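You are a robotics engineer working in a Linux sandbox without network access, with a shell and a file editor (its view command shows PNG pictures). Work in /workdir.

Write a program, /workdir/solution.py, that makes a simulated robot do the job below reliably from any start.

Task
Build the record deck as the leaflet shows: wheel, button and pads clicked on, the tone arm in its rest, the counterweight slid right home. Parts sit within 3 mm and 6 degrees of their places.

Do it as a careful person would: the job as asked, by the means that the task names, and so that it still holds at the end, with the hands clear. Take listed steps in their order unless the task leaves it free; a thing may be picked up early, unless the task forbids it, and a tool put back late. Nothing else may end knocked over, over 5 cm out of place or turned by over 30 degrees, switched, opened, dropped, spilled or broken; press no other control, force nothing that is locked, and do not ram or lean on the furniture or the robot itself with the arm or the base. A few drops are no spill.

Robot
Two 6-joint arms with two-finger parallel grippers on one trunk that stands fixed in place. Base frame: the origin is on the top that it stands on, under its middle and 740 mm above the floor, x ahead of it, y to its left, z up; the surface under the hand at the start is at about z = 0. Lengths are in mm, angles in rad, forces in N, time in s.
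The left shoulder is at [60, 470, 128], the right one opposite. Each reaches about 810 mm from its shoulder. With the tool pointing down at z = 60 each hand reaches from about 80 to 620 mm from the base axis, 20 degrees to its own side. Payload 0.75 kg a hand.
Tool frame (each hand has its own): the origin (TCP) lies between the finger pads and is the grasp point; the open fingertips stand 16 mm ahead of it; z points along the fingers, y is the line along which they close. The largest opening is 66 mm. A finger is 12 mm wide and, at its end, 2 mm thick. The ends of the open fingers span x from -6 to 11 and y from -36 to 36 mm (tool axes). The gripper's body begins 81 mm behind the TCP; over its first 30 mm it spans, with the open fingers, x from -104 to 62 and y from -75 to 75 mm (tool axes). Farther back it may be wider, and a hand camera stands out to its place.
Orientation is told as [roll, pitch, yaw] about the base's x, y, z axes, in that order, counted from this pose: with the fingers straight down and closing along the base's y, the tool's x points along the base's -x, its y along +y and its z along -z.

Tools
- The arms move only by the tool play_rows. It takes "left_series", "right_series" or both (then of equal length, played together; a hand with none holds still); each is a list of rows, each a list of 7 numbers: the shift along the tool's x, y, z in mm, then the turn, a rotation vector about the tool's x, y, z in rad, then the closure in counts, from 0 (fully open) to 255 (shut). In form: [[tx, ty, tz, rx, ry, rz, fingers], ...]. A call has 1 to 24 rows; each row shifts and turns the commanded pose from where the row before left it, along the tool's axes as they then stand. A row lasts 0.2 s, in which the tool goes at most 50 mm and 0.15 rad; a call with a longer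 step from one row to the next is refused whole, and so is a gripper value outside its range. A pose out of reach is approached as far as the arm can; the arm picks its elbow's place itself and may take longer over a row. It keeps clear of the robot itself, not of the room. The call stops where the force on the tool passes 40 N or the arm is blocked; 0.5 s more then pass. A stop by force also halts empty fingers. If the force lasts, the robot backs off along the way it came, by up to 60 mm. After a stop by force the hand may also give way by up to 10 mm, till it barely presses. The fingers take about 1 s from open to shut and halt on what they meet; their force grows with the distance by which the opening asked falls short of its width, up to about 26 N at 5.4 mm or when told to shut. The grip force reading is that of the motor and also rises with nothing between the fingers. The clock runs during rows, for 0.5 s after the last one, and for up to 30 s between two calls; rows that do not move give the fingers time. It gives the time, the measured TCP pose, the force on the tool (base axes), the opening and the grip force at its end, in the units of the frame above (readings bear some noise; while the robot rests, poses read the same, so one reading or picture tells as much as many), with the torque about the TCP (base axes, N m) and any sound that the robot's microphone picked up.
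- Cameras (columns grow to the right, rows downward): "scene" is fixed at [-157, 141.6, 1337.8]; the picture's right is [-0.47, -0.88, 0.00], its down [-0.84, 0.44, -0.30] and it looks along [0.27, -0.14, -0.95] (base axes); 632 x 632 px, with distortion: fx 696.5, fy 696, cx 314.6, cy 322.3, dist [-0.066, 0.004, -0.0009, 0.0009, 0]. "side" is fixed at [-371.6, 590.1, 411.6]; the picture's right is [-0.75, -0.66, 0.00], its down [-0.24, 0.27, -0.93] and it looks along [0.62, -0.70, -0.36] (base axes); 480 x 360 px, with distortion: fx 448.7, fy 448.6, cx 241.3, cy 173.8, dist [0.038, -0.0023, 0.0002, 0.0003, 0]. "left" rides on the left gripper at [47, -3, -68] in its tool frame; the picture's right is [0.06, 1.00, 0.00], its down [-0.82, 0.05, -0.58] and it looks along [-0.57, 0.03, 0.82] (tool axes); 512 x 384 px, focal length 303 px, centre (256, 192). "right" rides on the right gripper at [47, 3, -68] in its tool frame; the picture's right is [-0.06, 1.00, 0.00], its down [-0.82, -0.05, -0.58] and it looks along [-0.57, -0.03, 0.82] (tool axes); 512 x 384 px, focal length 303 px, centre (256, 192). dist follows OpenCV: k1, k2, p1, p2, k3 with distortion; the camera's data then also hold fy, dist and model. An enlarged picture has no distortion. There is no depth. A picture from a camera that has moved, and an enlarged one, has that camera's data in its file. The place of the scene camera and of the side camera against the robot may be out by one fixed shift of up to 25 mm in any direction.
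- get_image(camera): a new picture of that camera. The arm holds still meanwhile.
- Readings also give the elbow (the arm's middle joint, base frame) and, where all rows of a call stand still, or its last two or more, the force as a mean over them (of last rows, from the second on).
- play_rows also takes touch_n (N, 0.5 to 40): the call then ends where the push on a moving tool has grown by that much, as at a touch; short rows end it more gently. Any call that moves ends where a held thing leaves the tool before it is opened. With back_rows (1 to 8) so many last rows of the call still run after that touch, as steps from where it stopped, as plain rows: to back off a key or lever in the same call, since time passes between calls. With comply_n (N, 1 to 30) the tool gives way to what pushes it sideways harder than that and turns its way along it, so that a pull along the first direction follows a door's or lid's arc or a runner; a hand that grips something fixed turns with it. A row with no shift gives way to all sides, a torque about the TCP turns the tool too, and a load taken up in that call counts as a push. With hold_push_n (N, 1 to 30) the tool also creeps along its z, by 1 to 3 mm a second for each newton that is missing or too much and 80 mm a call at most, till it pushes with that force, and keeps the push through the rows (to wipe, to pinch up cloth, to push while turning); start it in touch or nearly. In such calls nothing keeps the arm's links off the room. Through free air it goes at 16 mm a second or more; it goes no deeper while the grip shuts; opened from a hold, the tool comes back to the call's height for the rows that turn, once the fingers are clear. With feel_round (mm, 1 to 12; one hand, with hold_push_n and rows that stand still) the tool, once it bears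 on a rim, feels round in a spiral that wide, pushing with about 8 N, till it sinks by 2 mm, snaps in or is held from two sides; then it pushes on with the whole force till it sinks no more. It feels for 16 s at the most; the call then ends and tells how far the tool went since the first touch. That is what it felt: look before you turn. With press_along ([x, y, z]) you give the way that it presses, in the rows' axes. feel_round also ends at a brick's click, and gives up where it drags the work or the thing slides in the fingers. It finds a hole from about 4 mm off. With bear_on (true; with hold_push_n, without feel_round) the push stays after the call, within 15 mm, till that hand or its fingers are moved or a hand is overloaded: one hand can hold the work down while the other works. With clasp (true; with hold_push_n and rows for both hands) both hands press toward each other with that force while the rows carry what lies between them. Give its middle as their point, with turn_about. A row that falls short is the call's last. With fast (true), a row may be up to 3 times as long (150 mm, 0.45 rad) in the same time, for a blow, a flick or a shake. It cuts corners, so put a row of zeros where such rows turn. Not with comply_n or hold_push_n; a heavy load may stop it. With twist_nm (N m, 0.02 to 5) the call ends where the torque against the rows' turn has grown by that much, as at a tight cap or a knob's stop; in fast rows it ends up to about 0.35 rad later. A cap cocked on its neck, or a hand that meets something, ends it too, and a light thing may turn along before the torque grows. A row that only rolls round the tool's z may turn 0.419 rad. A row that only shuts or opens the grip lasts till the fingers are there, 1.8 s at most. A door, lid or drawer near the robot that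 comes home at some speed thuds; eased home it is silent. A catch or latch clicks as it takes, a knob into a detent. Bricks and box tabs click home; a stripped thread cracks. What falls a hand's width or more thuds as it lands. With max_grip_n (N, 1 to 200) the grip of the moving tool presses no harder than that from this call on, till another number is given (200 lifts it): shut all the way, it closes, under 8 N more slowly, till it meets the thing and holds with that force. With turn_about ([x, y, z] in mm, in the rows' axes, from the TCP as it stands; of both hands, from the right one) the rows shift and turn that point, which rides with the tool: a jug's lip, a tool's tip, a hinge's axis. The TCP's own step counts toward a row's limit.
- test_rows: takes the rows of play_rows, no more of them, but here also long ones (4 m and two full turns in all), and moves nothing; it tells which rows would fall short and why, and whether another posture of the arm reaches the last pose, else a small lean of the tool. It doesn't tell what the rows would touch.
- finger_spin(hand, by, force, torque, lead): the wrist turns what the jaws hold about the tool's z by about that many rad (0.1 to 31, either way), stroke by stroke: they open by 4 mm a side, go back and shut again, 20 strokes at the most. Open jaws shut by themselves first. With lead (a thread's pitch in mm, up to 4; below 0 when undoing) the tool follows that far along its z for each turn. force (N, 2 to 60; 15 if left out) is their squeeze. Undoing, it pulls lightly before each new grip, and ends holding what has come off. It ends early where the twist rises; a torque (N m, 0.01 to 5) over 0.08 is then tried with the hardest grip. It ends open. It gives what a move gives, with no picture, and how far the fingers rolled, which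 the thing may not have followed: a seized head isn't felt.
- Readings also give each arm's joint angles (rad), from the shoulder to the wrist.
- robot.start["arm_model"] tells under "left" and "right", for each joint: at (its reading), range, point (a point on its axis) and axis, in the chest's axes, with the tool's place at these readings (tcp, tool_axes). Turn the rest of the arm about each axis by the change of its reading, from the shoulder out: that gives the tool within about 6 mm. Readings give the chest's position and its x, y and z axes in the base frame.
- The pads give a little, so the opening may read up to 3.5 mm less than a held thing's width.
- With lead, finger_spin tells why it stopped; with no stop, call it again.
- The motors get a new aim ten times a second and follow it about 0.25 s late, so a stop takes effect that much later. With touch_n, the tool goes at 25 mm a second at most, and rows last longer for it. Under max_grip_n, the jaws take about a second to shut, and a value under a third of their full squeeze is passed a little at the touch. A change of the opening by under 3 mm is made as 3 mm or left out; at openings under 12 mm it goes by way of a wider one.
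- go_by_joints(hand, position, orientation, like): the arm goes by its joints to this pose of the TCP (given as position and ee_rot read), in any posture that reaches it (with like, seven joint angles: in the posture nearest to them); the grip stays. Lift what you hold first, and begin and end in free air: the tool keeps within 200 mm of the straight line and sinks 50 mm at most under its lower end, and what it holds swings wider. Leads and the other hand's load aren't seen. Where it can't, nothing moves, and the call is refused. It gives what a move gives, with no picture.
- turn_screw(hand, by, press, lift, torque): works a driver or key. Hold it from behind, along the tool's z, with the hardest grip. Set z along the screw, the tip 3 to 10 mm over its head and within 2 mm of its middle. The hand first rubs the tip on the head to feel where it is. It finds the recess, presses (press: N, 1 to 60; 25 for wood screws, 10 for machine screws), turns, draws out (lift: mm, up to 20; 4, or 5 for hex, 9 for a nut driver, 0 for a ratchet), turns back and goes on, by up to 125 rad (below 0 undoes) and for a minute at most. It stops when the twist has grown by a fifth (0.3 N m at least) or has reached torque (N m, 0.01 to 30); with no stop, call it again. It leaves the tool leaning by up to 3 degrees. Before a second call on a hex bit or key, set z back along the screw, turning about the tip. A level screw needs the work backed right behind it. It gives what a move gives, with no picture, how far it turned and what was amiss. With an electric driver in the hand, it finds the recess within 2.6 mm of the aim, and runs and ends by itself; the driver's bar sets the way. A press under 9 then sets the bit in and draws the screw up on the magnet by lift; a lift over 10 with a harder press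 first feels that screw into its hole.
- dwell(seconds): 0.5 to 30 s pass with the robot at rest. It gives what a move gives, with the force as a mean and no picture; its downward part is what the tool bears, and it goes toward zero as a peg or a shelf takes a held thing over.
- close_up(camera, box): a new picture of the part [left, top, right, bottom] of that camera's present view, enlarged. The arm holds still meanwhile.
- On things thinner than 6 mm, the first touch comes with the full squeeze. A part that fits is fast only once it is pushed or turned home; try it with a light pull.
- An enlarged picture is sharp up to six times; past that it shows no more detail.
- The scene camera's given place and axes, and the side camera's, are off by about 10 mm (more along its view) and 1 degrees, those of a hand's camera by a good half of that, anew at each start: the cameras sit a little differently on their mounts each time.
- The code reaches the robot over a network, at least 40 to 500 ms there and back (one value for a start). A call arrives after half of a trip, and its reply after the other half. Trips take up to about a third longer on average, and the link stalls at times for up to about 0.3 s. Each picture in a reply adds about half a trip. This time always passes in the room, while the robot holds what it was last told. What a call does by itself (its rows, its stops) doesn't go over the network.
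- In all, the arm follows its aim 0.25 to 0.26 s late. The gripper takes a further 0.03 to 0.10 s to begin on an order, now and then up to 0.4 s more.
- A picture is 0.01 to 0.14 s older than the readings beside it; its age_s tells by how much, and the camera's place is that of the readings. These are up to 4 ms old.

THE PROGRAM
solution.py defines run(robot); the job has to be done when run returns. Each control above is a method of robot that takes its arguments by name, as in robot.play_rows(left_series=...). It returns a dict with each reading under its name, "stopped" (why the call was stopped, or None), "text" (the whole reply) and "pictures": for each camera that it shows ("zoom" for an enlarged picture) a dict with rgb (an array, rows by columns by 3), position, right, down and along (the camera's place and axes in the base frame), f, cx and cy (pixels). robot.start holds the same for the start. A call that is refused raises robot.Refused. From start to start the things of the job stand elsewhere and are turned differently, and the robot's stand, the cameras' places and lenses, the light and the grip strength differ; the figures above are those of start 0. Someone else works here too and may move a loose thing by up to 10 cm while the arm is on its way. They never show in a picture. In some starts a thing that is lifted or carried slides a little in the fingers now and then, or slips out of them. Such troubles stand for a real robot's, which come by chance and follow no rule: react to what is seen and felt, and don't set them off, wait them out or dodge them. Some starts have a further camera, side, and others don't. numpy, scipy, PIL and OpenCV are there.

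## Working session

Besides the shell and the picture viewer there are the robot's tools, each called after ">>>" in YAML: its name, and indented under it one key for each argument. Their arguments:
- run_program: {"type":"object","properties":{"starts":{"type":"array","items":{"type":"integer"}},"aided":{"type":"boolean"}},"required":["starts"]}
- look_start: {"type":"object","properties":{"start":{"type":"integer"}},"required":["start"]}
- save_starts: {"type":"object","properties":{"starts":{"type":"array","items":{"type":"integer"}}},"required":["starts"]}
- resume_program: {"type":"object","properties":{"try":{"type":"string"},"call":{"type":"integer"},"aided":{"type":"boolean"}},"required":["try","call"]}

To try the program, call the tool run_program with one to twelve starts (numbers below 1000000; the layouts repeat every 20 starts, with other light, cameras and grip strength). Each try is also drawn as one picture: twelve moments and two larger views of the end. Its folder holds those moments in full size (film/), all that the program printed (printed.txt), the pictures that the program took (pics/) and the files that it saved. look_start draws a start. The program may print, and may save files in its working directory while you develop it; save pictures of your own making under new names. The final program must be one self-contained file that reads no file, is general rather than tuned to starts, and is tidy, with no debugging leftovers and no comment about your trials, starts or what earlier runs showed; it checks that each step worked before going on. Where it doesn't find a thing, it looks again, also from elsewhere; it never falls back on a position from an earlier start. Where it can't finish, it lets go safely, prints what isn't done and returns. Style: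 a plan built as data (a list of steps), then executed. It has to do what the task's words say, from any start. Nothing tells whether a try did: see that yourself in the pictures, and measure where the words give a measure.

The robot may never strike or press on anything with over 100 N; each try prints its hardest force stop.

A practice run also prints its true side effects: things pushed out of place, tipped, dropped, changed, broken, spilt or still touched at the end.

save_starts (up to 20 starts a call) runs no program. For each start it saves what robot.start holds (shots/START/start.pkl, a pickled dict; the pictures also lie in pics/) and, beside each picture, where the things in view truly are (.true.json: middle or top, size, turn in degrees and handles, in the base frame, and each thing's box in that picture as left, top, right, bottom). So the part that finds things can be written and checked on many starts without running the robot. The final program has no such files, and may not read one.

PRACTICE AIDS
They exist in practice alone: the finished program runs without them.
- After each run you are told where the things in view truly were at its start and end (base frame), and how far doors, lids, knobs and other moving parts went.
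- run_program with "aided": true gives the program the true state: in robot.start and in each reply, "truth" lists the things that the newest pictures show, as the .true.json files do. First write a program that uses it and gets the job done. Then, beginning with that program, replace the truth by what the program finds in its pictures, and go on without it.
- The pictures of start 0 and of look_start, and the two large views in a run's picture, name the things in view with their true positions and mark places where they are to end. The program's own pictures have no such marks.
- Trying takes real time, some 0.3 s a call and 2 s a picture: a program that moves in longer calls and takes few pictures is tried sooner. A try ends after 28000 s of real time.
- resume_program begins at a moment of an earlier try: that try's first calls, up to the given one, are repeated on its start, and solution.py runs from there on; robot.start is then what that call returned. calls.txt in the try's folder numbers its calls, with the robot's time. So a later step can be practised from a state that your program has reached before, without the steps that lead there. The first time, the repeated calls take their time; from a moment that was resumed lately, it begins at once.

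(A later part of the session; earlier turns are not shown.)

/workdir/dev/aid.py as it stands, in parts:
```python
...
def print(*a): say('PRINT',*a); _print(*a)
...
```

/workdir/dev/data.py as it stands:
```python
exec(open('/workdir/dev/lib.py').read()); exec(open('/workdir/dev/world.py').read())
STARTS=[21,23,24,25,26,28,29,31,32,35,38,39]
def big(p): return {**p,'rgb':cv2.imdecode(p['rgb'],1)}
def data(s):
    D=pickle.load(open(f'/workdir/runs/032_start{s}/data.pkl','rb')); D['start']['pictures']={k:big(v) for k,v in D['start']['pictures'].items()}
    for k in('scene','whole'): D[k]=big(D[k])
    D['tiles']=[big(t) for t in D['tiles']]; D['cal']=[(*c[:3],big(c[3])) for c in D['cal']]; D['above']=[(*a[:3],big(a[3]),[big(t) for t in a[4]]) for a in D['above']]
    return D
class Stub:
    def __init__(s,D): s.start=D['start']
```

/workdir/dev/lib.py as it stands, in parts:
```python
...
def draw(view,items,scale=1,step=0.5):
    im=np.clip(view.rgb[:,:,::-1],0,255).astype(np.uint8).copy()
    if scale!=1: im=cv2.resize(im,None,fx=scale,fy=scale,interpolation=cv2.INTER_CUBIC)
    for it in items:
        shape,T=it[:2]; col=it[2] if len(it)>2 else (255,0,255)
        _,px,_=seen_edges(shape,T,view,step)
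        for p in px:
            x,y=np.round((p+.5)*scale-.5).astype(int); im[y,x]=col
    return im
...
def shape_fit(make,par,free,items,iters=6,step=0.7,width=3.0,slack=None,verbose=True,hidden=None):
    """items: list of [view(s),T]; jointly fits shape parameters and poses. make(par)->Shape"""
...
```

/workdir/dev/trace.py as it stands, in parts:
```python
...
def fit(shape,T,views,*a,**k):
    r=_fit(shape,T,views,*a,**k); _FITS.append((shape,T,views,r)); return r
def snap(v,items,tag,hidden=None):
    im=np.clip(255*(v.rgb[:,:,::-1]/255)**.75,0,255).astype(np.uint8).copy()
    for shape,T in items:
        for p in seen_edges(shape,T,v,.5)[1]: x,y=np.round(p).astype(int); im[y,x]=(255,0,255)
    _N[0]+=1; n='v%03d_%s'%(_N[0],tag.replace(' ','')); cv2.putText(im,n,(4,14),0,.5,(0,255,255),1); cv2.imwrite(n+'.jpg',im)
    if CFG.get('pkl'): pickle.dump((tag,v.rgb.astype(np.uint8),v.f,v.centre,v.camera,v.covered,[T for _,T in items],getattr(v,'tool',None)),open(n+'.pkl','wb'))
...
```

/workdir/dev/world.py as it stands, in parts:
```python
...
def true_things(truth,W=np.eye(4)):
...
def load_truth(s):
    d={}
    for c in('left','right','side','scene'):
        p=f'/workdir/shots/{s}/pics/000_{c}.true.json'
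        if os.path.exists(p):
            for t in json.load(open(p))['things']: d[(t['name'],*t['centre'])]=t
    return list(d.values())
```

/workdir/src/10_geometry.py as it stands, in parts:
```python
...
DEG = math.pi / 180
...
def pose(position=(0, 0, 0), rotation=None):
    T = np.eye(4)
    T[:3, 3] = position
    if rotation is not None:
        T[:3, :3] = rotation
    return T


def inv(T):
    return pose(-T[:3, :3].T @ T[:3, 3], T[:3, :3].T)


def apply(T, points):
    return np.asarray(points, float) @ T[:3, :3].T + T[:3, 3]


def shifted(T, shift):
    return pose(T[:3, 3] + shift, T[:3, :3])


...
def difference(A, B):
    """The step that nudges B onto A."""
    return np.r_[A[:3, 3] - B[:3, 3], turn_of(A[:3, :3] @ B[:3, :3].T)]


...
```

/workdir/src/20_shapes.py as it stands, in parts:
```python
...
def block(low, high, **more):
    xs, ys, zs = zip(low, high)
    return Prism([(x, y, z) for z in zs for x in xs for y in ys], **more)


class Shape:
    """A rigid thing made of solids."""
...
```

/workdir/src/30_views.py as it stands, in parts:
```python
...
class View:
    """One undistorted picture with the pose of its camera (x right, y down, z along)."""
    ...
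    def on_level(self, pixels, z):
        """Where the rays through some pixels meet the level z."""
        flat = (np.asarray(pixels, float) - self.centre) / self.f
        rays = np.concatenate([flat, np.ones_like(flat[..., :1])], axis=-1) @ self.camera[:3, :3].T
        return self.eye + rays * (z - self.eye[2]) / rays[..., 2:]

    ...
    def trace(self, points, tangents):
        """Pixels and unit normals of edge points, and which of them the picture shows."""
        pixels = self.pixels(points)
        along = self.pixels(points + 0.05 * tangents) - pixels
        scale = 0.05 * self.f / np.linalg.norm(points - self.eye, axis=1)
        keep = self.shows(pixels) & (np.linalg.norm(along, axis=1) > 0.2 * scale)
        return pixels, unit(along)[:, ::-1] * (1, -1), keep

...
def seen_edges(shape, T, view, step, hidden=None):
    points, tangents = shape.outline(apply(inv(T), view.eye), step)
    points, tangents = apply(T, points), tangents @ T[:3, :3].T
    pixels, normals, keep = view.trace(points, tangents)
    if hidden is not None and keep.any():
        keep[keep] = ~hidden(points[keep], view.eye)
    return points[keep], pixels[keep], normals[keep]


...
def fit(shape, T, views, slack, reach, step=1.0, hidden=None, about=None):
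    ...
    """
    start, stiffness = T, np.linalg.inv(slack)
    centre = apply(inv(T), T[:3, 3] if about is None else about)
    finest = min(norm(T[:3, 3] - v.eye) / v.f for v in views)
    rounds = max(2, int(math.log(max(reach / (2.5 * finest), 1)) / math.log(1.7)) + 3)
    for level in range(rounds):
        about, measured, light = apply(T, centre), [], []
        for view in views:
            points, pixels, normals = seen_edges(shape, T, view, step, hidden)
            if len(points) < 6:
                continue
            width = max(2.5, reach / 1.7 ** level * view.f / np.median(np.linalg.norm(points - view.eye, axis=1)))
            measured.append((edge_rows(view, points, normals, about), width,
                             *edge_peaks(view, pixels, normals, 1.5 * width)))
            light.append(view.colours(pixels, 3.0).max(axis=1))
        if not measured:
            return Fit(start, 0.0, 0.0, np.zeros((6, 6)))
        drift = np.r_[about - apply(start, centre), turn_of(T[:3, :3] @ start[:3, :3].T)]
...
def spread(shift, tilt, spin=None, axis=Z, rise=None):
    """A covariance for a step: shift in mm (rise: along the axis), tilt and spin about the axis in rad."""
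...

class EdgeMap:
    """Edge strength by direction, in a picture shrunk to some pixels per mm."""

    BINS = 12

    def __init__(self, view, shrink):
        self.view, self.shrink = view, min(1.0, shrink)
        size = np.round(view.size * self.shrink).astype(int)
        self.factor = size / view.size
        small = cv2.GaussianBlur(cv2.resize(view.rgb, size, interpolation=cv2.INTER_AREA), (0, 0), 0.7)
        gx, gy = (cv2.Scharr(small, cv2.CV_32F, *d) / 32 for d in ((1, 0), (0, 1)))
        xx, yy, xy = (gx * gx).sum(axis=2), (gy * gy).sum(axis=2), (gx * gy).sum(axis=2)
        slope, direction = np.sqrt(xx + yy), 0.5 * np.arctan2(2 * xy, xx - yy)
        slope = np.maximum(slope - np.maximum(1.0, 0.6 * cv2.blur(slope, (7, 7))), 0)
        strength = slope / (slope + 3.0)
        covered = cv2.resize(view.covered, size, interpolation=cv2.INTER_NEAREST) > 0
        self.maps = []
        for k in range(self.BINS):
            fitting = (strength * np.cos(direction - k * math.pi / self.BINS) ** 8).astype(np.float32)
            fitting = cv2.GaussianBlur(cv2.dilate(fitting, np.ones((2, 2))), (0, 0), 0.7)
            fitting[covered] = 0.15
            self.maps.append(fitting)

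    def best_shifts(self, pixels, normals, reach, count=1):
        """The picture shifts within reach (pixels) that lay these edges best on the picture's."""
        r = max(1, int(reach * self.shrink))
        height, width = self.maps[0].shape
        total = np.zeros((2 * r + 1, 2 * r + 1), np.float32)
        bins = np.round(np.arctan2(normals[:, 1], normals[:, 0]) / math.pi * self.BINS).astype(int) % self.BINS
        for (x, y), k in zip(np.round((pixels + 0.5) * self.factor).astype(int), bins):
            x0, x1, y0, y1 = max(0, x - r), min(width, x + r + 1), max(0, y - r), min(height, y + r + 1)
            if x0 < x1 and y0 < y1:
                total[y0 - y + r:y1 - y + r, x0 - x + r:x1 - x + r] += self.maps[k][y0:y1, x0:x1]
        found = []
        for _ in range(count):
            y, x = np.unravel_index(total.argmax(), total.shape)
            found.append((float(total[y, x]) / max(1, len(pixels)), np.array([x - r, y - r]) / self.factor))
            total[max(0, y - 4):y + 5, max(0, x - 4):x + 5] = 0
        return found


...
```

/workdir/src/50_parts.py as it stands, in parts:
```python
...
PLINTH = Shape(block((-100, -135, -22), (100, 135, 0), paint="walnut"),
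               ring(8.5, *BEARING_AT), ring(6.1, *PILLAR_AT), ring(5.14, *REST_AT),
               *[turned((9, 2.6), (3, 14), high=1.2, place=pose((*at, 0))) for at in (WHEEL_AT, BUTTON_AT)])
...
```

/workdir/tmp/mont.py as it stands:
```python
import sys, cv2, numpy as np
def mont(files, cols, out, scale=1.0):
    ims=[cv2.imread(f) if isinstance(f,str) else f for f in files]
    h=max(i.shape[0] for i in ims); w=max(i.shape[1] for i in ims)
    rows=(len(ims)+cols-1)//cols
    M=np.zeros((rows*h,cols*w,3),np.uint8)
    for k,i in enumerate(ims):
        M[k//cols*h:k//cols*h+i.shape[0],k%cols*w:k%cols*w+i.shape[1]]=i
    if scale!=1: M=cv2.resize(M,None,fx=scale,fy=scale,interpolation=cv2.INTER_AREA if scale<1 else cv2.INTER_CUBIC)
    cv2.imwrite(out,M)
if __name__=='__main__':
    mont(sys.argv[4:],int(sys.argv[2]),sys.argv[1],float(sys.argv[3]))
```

View /workdir/tmp/m.png

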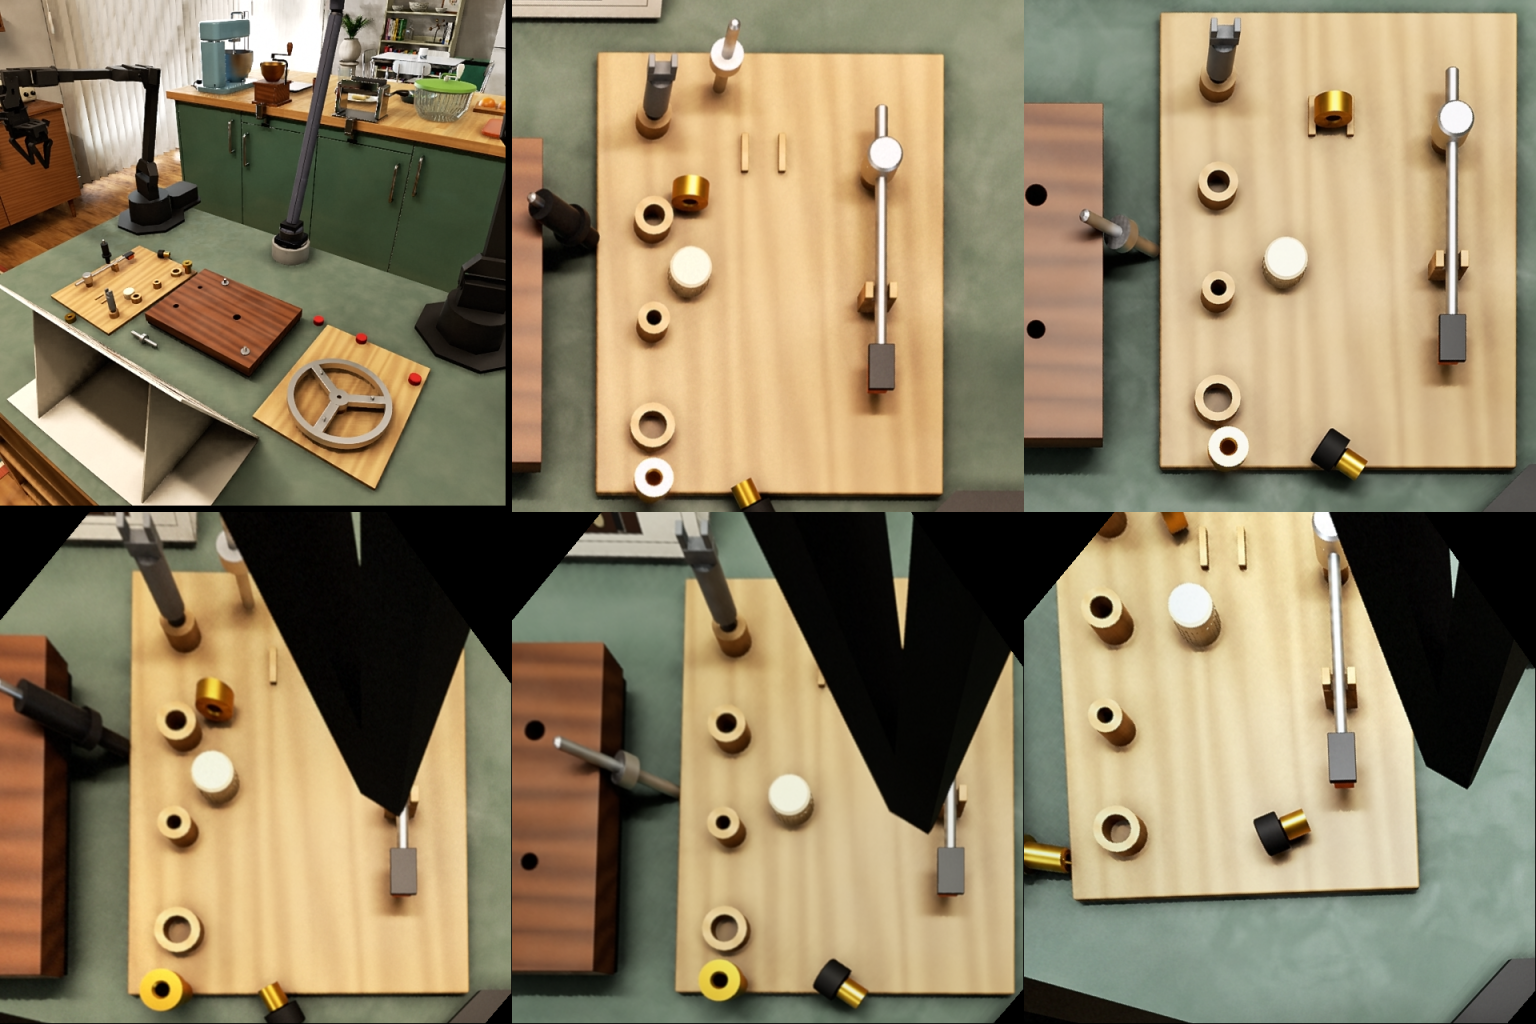

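```bash
cd /workdir && python3 - <<'E'
s=open('src/30_views.py').read()
s=s[:s.index('class EdgeMap:')]
s+='''class EdgeMap:
    """Edge strength by direction, in a shrunk picture."""

    BINS, UNSEEN = 12, 0.2

    def __init__(self, view, shrink):
        self.view, self.shrink = view, min(1.0, shrink)
        size = np.round(view.size * self.shrink).astype(int)
        self.factor = size / view.size
        small = cv2.GaussianBlur(cv2.resize(view.rgb, size, interpolation=cv2.INTER_AREA), (0, 0), 0.7)
        gx, gy = (cv2.Scharr(small, cv2.CV_32F, *d) / 32 for d in ((1, 0), (0, 1)))
        xx, yy, xy = (gx * gx).sum(axis=2), (gy * gy).sum(axis=2), (gx * gy).sum(axis=2)
        slope, direction = np.sqrt(xx + yy), 0.5 * np.arctan2(2 * xy, xx - yy)
        slope = np.maximum(slope - np.maximum(1.0, 0.6 * cv2.blur(slope, (7, 7))), 0)
        covered = cv2.resize(view.covered.astype(np.float32), size, interpolation=cv2.INTER_AREA) > 0.3
        self.strength = np.where(covered, 0, slope / (slope + 3.0))
        maps = []
        for k in range(self.BINS):
            fitting = (self.strength * np.cos(direction - k * math.pi / self.BINS) ** 8).astype(np.float32)
            fitting = cv2.GaussianBlur(cv2.dilate(fitting, np.ones((2, 2))), (0, 0), 0.7)
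            maps.append(np.maximum(fitting, self.UNSEEN * covered))
        self.maps, self.windows = np.round(255 * np.array(maps)).astype(np.uint8), {}

    def match(self, points, tangents, reach):
        """For each of some outlines: its best support, and the shift within reach (pixels) that gives it."""
        r = max(1, int(reach * self.shrink))
        if r not in self.windows:
            padded = np.pad(self.maps, ((0, 0), (2 * r, 2 * r), (2 * r, 2 * r)), constant_values=255 * self.UNSEEN)
            self.windows[r] = np.lib.stride_tricks.sliding_window_view(padded, (2 * r + 1, 2 * r + 1), axis=(1, 2))
        pixels, normals, _ = self.view.trace(points.reshape(-1, 3), tangents.reshape(-1, 3))
        bins = np.round(np.arctan2(normals[:, 1], normals[:, 0]) / math.pi * self.BINS).astype(int) % self.BINS
        last = np.array(self.windows[r].shape[2:0:-1]) - 1
        x, y = np.clip(np.round((pixels + 0.5) * self.factor) + r, 0, last).astype(int).T
        total = self.windows[r][bins, y, x].reshape(*points.shape[:2], -1).sum(axis=1, dtype=np.uint32)
        y, x = np.divmod(total.argmax(axis=1), 2 * r + 1)
        return total.max(axis=1) / (255 * points.shape[1]), np.c_[x - r, y - r] / self.factor


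def slide(shape, T, view, reach, step=1.5, hidden=None):
    """Pose T, shifted across the view by up to reach mm to where the shape's edges match best."""
    points, tangents = seen_edges(shape, T, view, step, hidden)[:2]
    if len(points) < 6:
        return T
    scale = view.f / float(np.median(apply(inv(view.camera), points)[:, 2]))
    _, shifts = EdgeMap(view, 1.5 / step / scale).match(points[None], tangents[None], reach * scale)
    return shifted(T, view.camera[:3, :2] @ shifts[0] / scale)


def top_view(views, low, high, scale):
    """Pictures from one place, pieced together as if the camera had looked straight down on a part of the table."""
    eye, size = views[0].eye, np.round(np.subtract(high, low) * scale).astype(int)
    cy, cx = (high - eye[:2]) * scale
    top = View(dict(rgb=np.zeros((*size, 3)), f=scale * eye[2], cx=cx, cy=cy, position=eye, right=-Y, down=-X, along=-Z))
    points = top.on_level(np.dstack(np.meshgrid(*map(np.arange, top.size))), 0)
    total = np.zeros(size, np.float32)
    for view in views:
        pixels = view.pixels(points).astype(np.float32)
        inner = cv2.distanceTransform(np.pad(1 - view.covered[2:-2, 2:-2], 2), cv2.DIST_L1, 3)
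        weight = cv2.remap(inner, pixels, None, cv2.INTER_LINEAR)
        top.rgb += weight[..., None] * cv2.remap(view.rgb, pixels, None, cv2.INTER_LINEAR)
        total += weight
    top.rgb /= np.maximum(total, 1e-6)[..., None]
    top.covered = cv2.dilate((total < 1).astype(np.uint8), np.ones((7, 7)))
    return top
'''
s=s.replace("    return points[keep], pixels[keep], normals[keep]\n","    return points[keep], tangents[keep], pixels[keep], normals[keep]\n")
s=s.replace("points, pixels, normals = seen_edges(shape, T, view, step, hidden)\n            if len","points, _, pixels, normals = seen_edges(shape, T, view, step, hidden)\n            if len")
open('src/30_views.py','w').write(s)
for f,a,b in(('dev/lib.py','_,px,_=seen_edges(shape,T,view,step)','px=seen_edges(shape,T,view,step)[2]'),('dev/trace.py','seen_edges(shape,T,v,.5)[1]','seen_edges(shape,T,v,.5)[2]')):
    t=open(f).read(); assert a in t; open(f,'w').write(t.replace(a,b))
E
cat > tmp/t.py <<'E'
exec(open('/workdir/dev/data.py').read())
# leaflet shape from whole scene pictures, with the camera corrected by the true plinth
def face(p): 
    u=np.array([np.sin(p['a']*DEG/5),0,np.cos(p['a']*DEG/5)]); n=np.cross(Y,u)
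    return Shape(block((0,-p['w'],0),(p['t'],p['w'],p['L']),place=pose((p['x'],0,p['z']),np.c_[n,Y,u])))
items=[];ims=[]
for s in STARTS:
    D=data(s); v=View(D['whole']); th=true_things(D['truth']+load_truth(s-20)); P=th['plinth'].T
    t0=time.time(); top=top_view([View(t) for t in D['tiles']],np.array((-20,-540)),np.array((600,520)),2)
    F=slide(PLINTH,P,top,60,3); F=fit(PLINTH,F,[top],spread(20,1.2*DEG),8,2,about=top.eye); F=fit(PLINTH,F.T,[top],spread(20,1.2*DEG),1.5,1,about=top.eye)
    step=P@inv(F.T); print(s,round(F.support,2),difference(step@top.camera,top.camera)/[1,1,1,DEG,DEG,DEG],'%.1fs'%(time.time()-t0))
    pickle.dump(step,open(f'tmp/step{s}.pkl','wb')); v.camera=step@v.camera
    if s!=25: items.append([v,th['leaflet'].T,spread(.5,.001,.5*DEG,rise=.01)])
par=dict(a=18*5,w=210,L=279,x=-97,z=0,t=1.5)
for w in(9,5,2): par=shape_fit(face,par,['a','w','L','x'],items,iters=5,step=3,width=w)
for i in(0,3,5): cv2.imwrite(f'tmp/a{i}.png',draw(items[i][0],[(face(par),items[i][1])],1,2))
E
tail -8 dev/lib.py | cut -c1-200; python3 tmp/t.py;  python3 tmp/mont.py tmp/m.png 3 0.8 tmp/a[035].png
```

```text
def ortho(v,T,z,half=(160,130),s=3):
    a,b=np.meshgrid(np.arange(half[0]*s,-half[0]*s,-1)/s,np.arange(half[1]*s,-half[1]*s,-1)/s,indexing='ij')
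    P=apply(T,np.stack([a,b,0*a+z],-1)); im=cv2.remap(v.rgb[:,:,::-1].astype(np.uint8),v.pixels(P).astype(np.float32),None,cv2.INTER_CUBIC)
    for k in range(-200,201,20):
        for j in range(-200,201,20): cv2.circle(im,((half[1]-j)*s,(half[0]-k)*s),2 if k%100 or j%100 else 4,(255,0,0),-1)
    return im
def loadv(pat):
    tag,rgb,f,c,cam,cov,Ts,tool=pickle.load(open(sorted(glob.glob(pat))[0],'rb')); v=mkview((tag,rgb,f,c,cam,cov)); v.tool=tool; v.Ts=Ts; return v
21 0.73 [-22.111  -1.964   5.469  -0.483   0.204   0.167] 3.1s
23 0.7 [-14.464 -14.359  20.118  -0.22   -0.455   0.231] 3.1s
24 0.73 [-16.232   1.901  12.795   1.372   0.743   0.878] 2.9s
25 0.72 [-26.112 -14.053   1.771  -0.435   0.23   -0.093] 1.6s
26 0.68 [ 5.189 -3.37  -5.519 -0.805 -0.356  0.17 ] 2.8s
28 0.7 [-11.808  16.619  -2.458  -0.151   0.209   0.011] 3.1s
29 0.71 [13.523  4.296 11.996 -0.243 -1.457  0.144] 3.3s
31 0.69 [ -6.174 -11.326 -11.789   0.577  -1.024   0.235] 2.3s
32 0.73 [-21.056  19.122  33.404   0.451  -0.255   0.015] 2.5s
35 0.72 [ 10.494 -18.198   5.21    0.205   0.142  -0.674] 2.6s
38 0.71 [-19.933  13.954  -3.75    1.288  -0.981   0.271] 2.6s
39 0.68 [-13.461   8.604   5.43    0.325   0.422   0.162] 3.1s
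rms px 1.898 a=92.75(0.38) w=200.47(0.08) L=271.54(0.30) x=-91.72(0.18)
rms px 1.15 a=90.27(0.38) w=199.02(0.08) L=271.99(0.31) x=-91.12(0.18)
rms px 0.637 a=87.40(0.40) w=198.54(0.09) L=273.06(0.34) x=-90.43(0.18)
```

View /workdir/tmp/m.png

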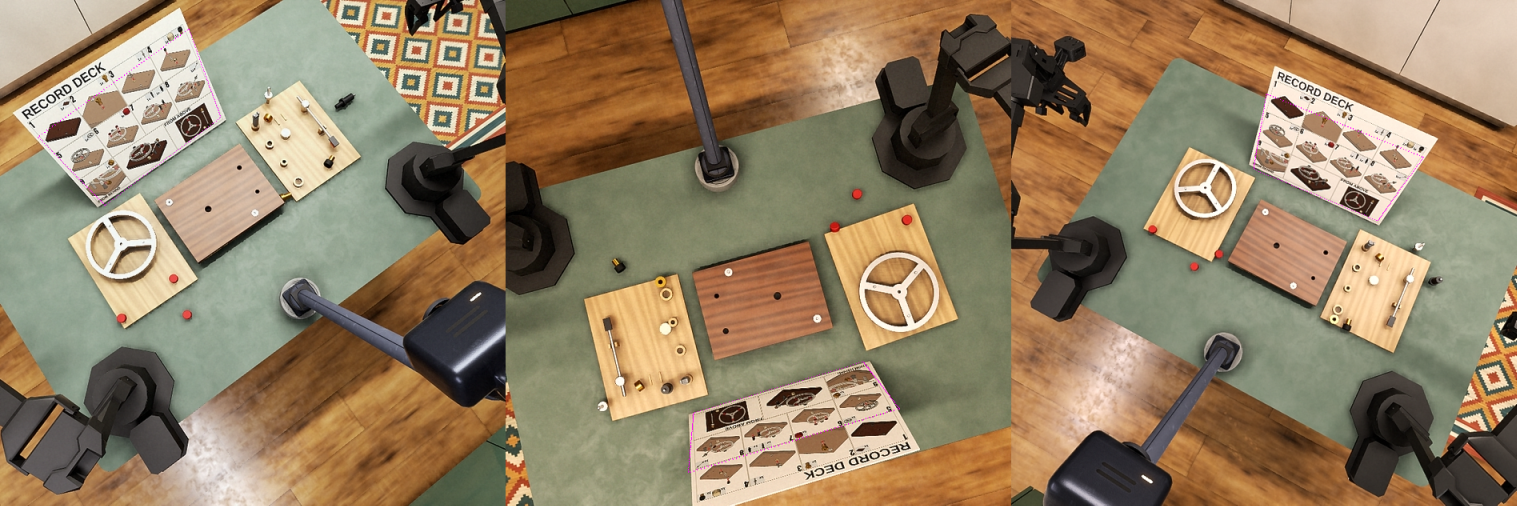

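```bash
cd /workdir; wc -l src/*.py dev/*.py | tail -50; cat build.sh
```

```text
   225 src/30_views.py
    85 src/40_kinematics.py
    88 src/50_parts.py
   101 src/55_bench.py
   286 src/60_hand.py
   198 src/70_grasps.py
    23 src/75_plan.py
    47 src/80_shop.py
   244 src/85_work.py
    77 dev/aid.py
    11 dev/cal0.py
    38 dev/calib1.py
    14 dev/calib3.py
    15 dev/calib4.py
    34 dev/calib5.py
     9 dev/calls.py
    10 dev/data.py
    15 dev/exp1.py
    26 dev/exp10.py
    33 dev/exp11.py
    20 dev/exp2.py
    20 dev/exp3.py
    20 dev/exp4.py
    17 dev/exp5.py
    19 dev/exp6.py
    10 dev/exp7.py
    10 dev/exp8.py
    18 dev/exp9.py
   146 dev/exp_common.py
    31 dev/finger1.py
    19 dev/finger2.py
    26 dev/fread.py
    10 dev/fric1.py
    11 dev/fric2.py
    15 dev/kfit.py
    83 dev/lib.py
    28 dev/parts1.py
    45 dev/parts2.py
    39 dev/parts3.py
    17 dev/plan1.py
     8 dev/plinth0.py
    19 dev/plinth1.py
    22 dev/strokes.py
    13 dev/t1.py
     5 dev/t2.py
    11 dev/tips.py
    74 dev/trace.py
    29 dev/world.py
    10 dev/zero.py
  2592 total
#!/bin/bash
# usage: build.sh [extra files...]  -> solution.py
cd /workdir
python3 - "$@" <<'PY'
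import glob,sys
parts=[open(f).read().rstrip('\n') for f in sorted(glob.glob('src/*.py'))+sys.argv[1:]]
open('solution.py','w').write('\n\n\n'.join(parts)+'\n')
PY
python3 -m py_compile solution.py && wc -l solution.py
```

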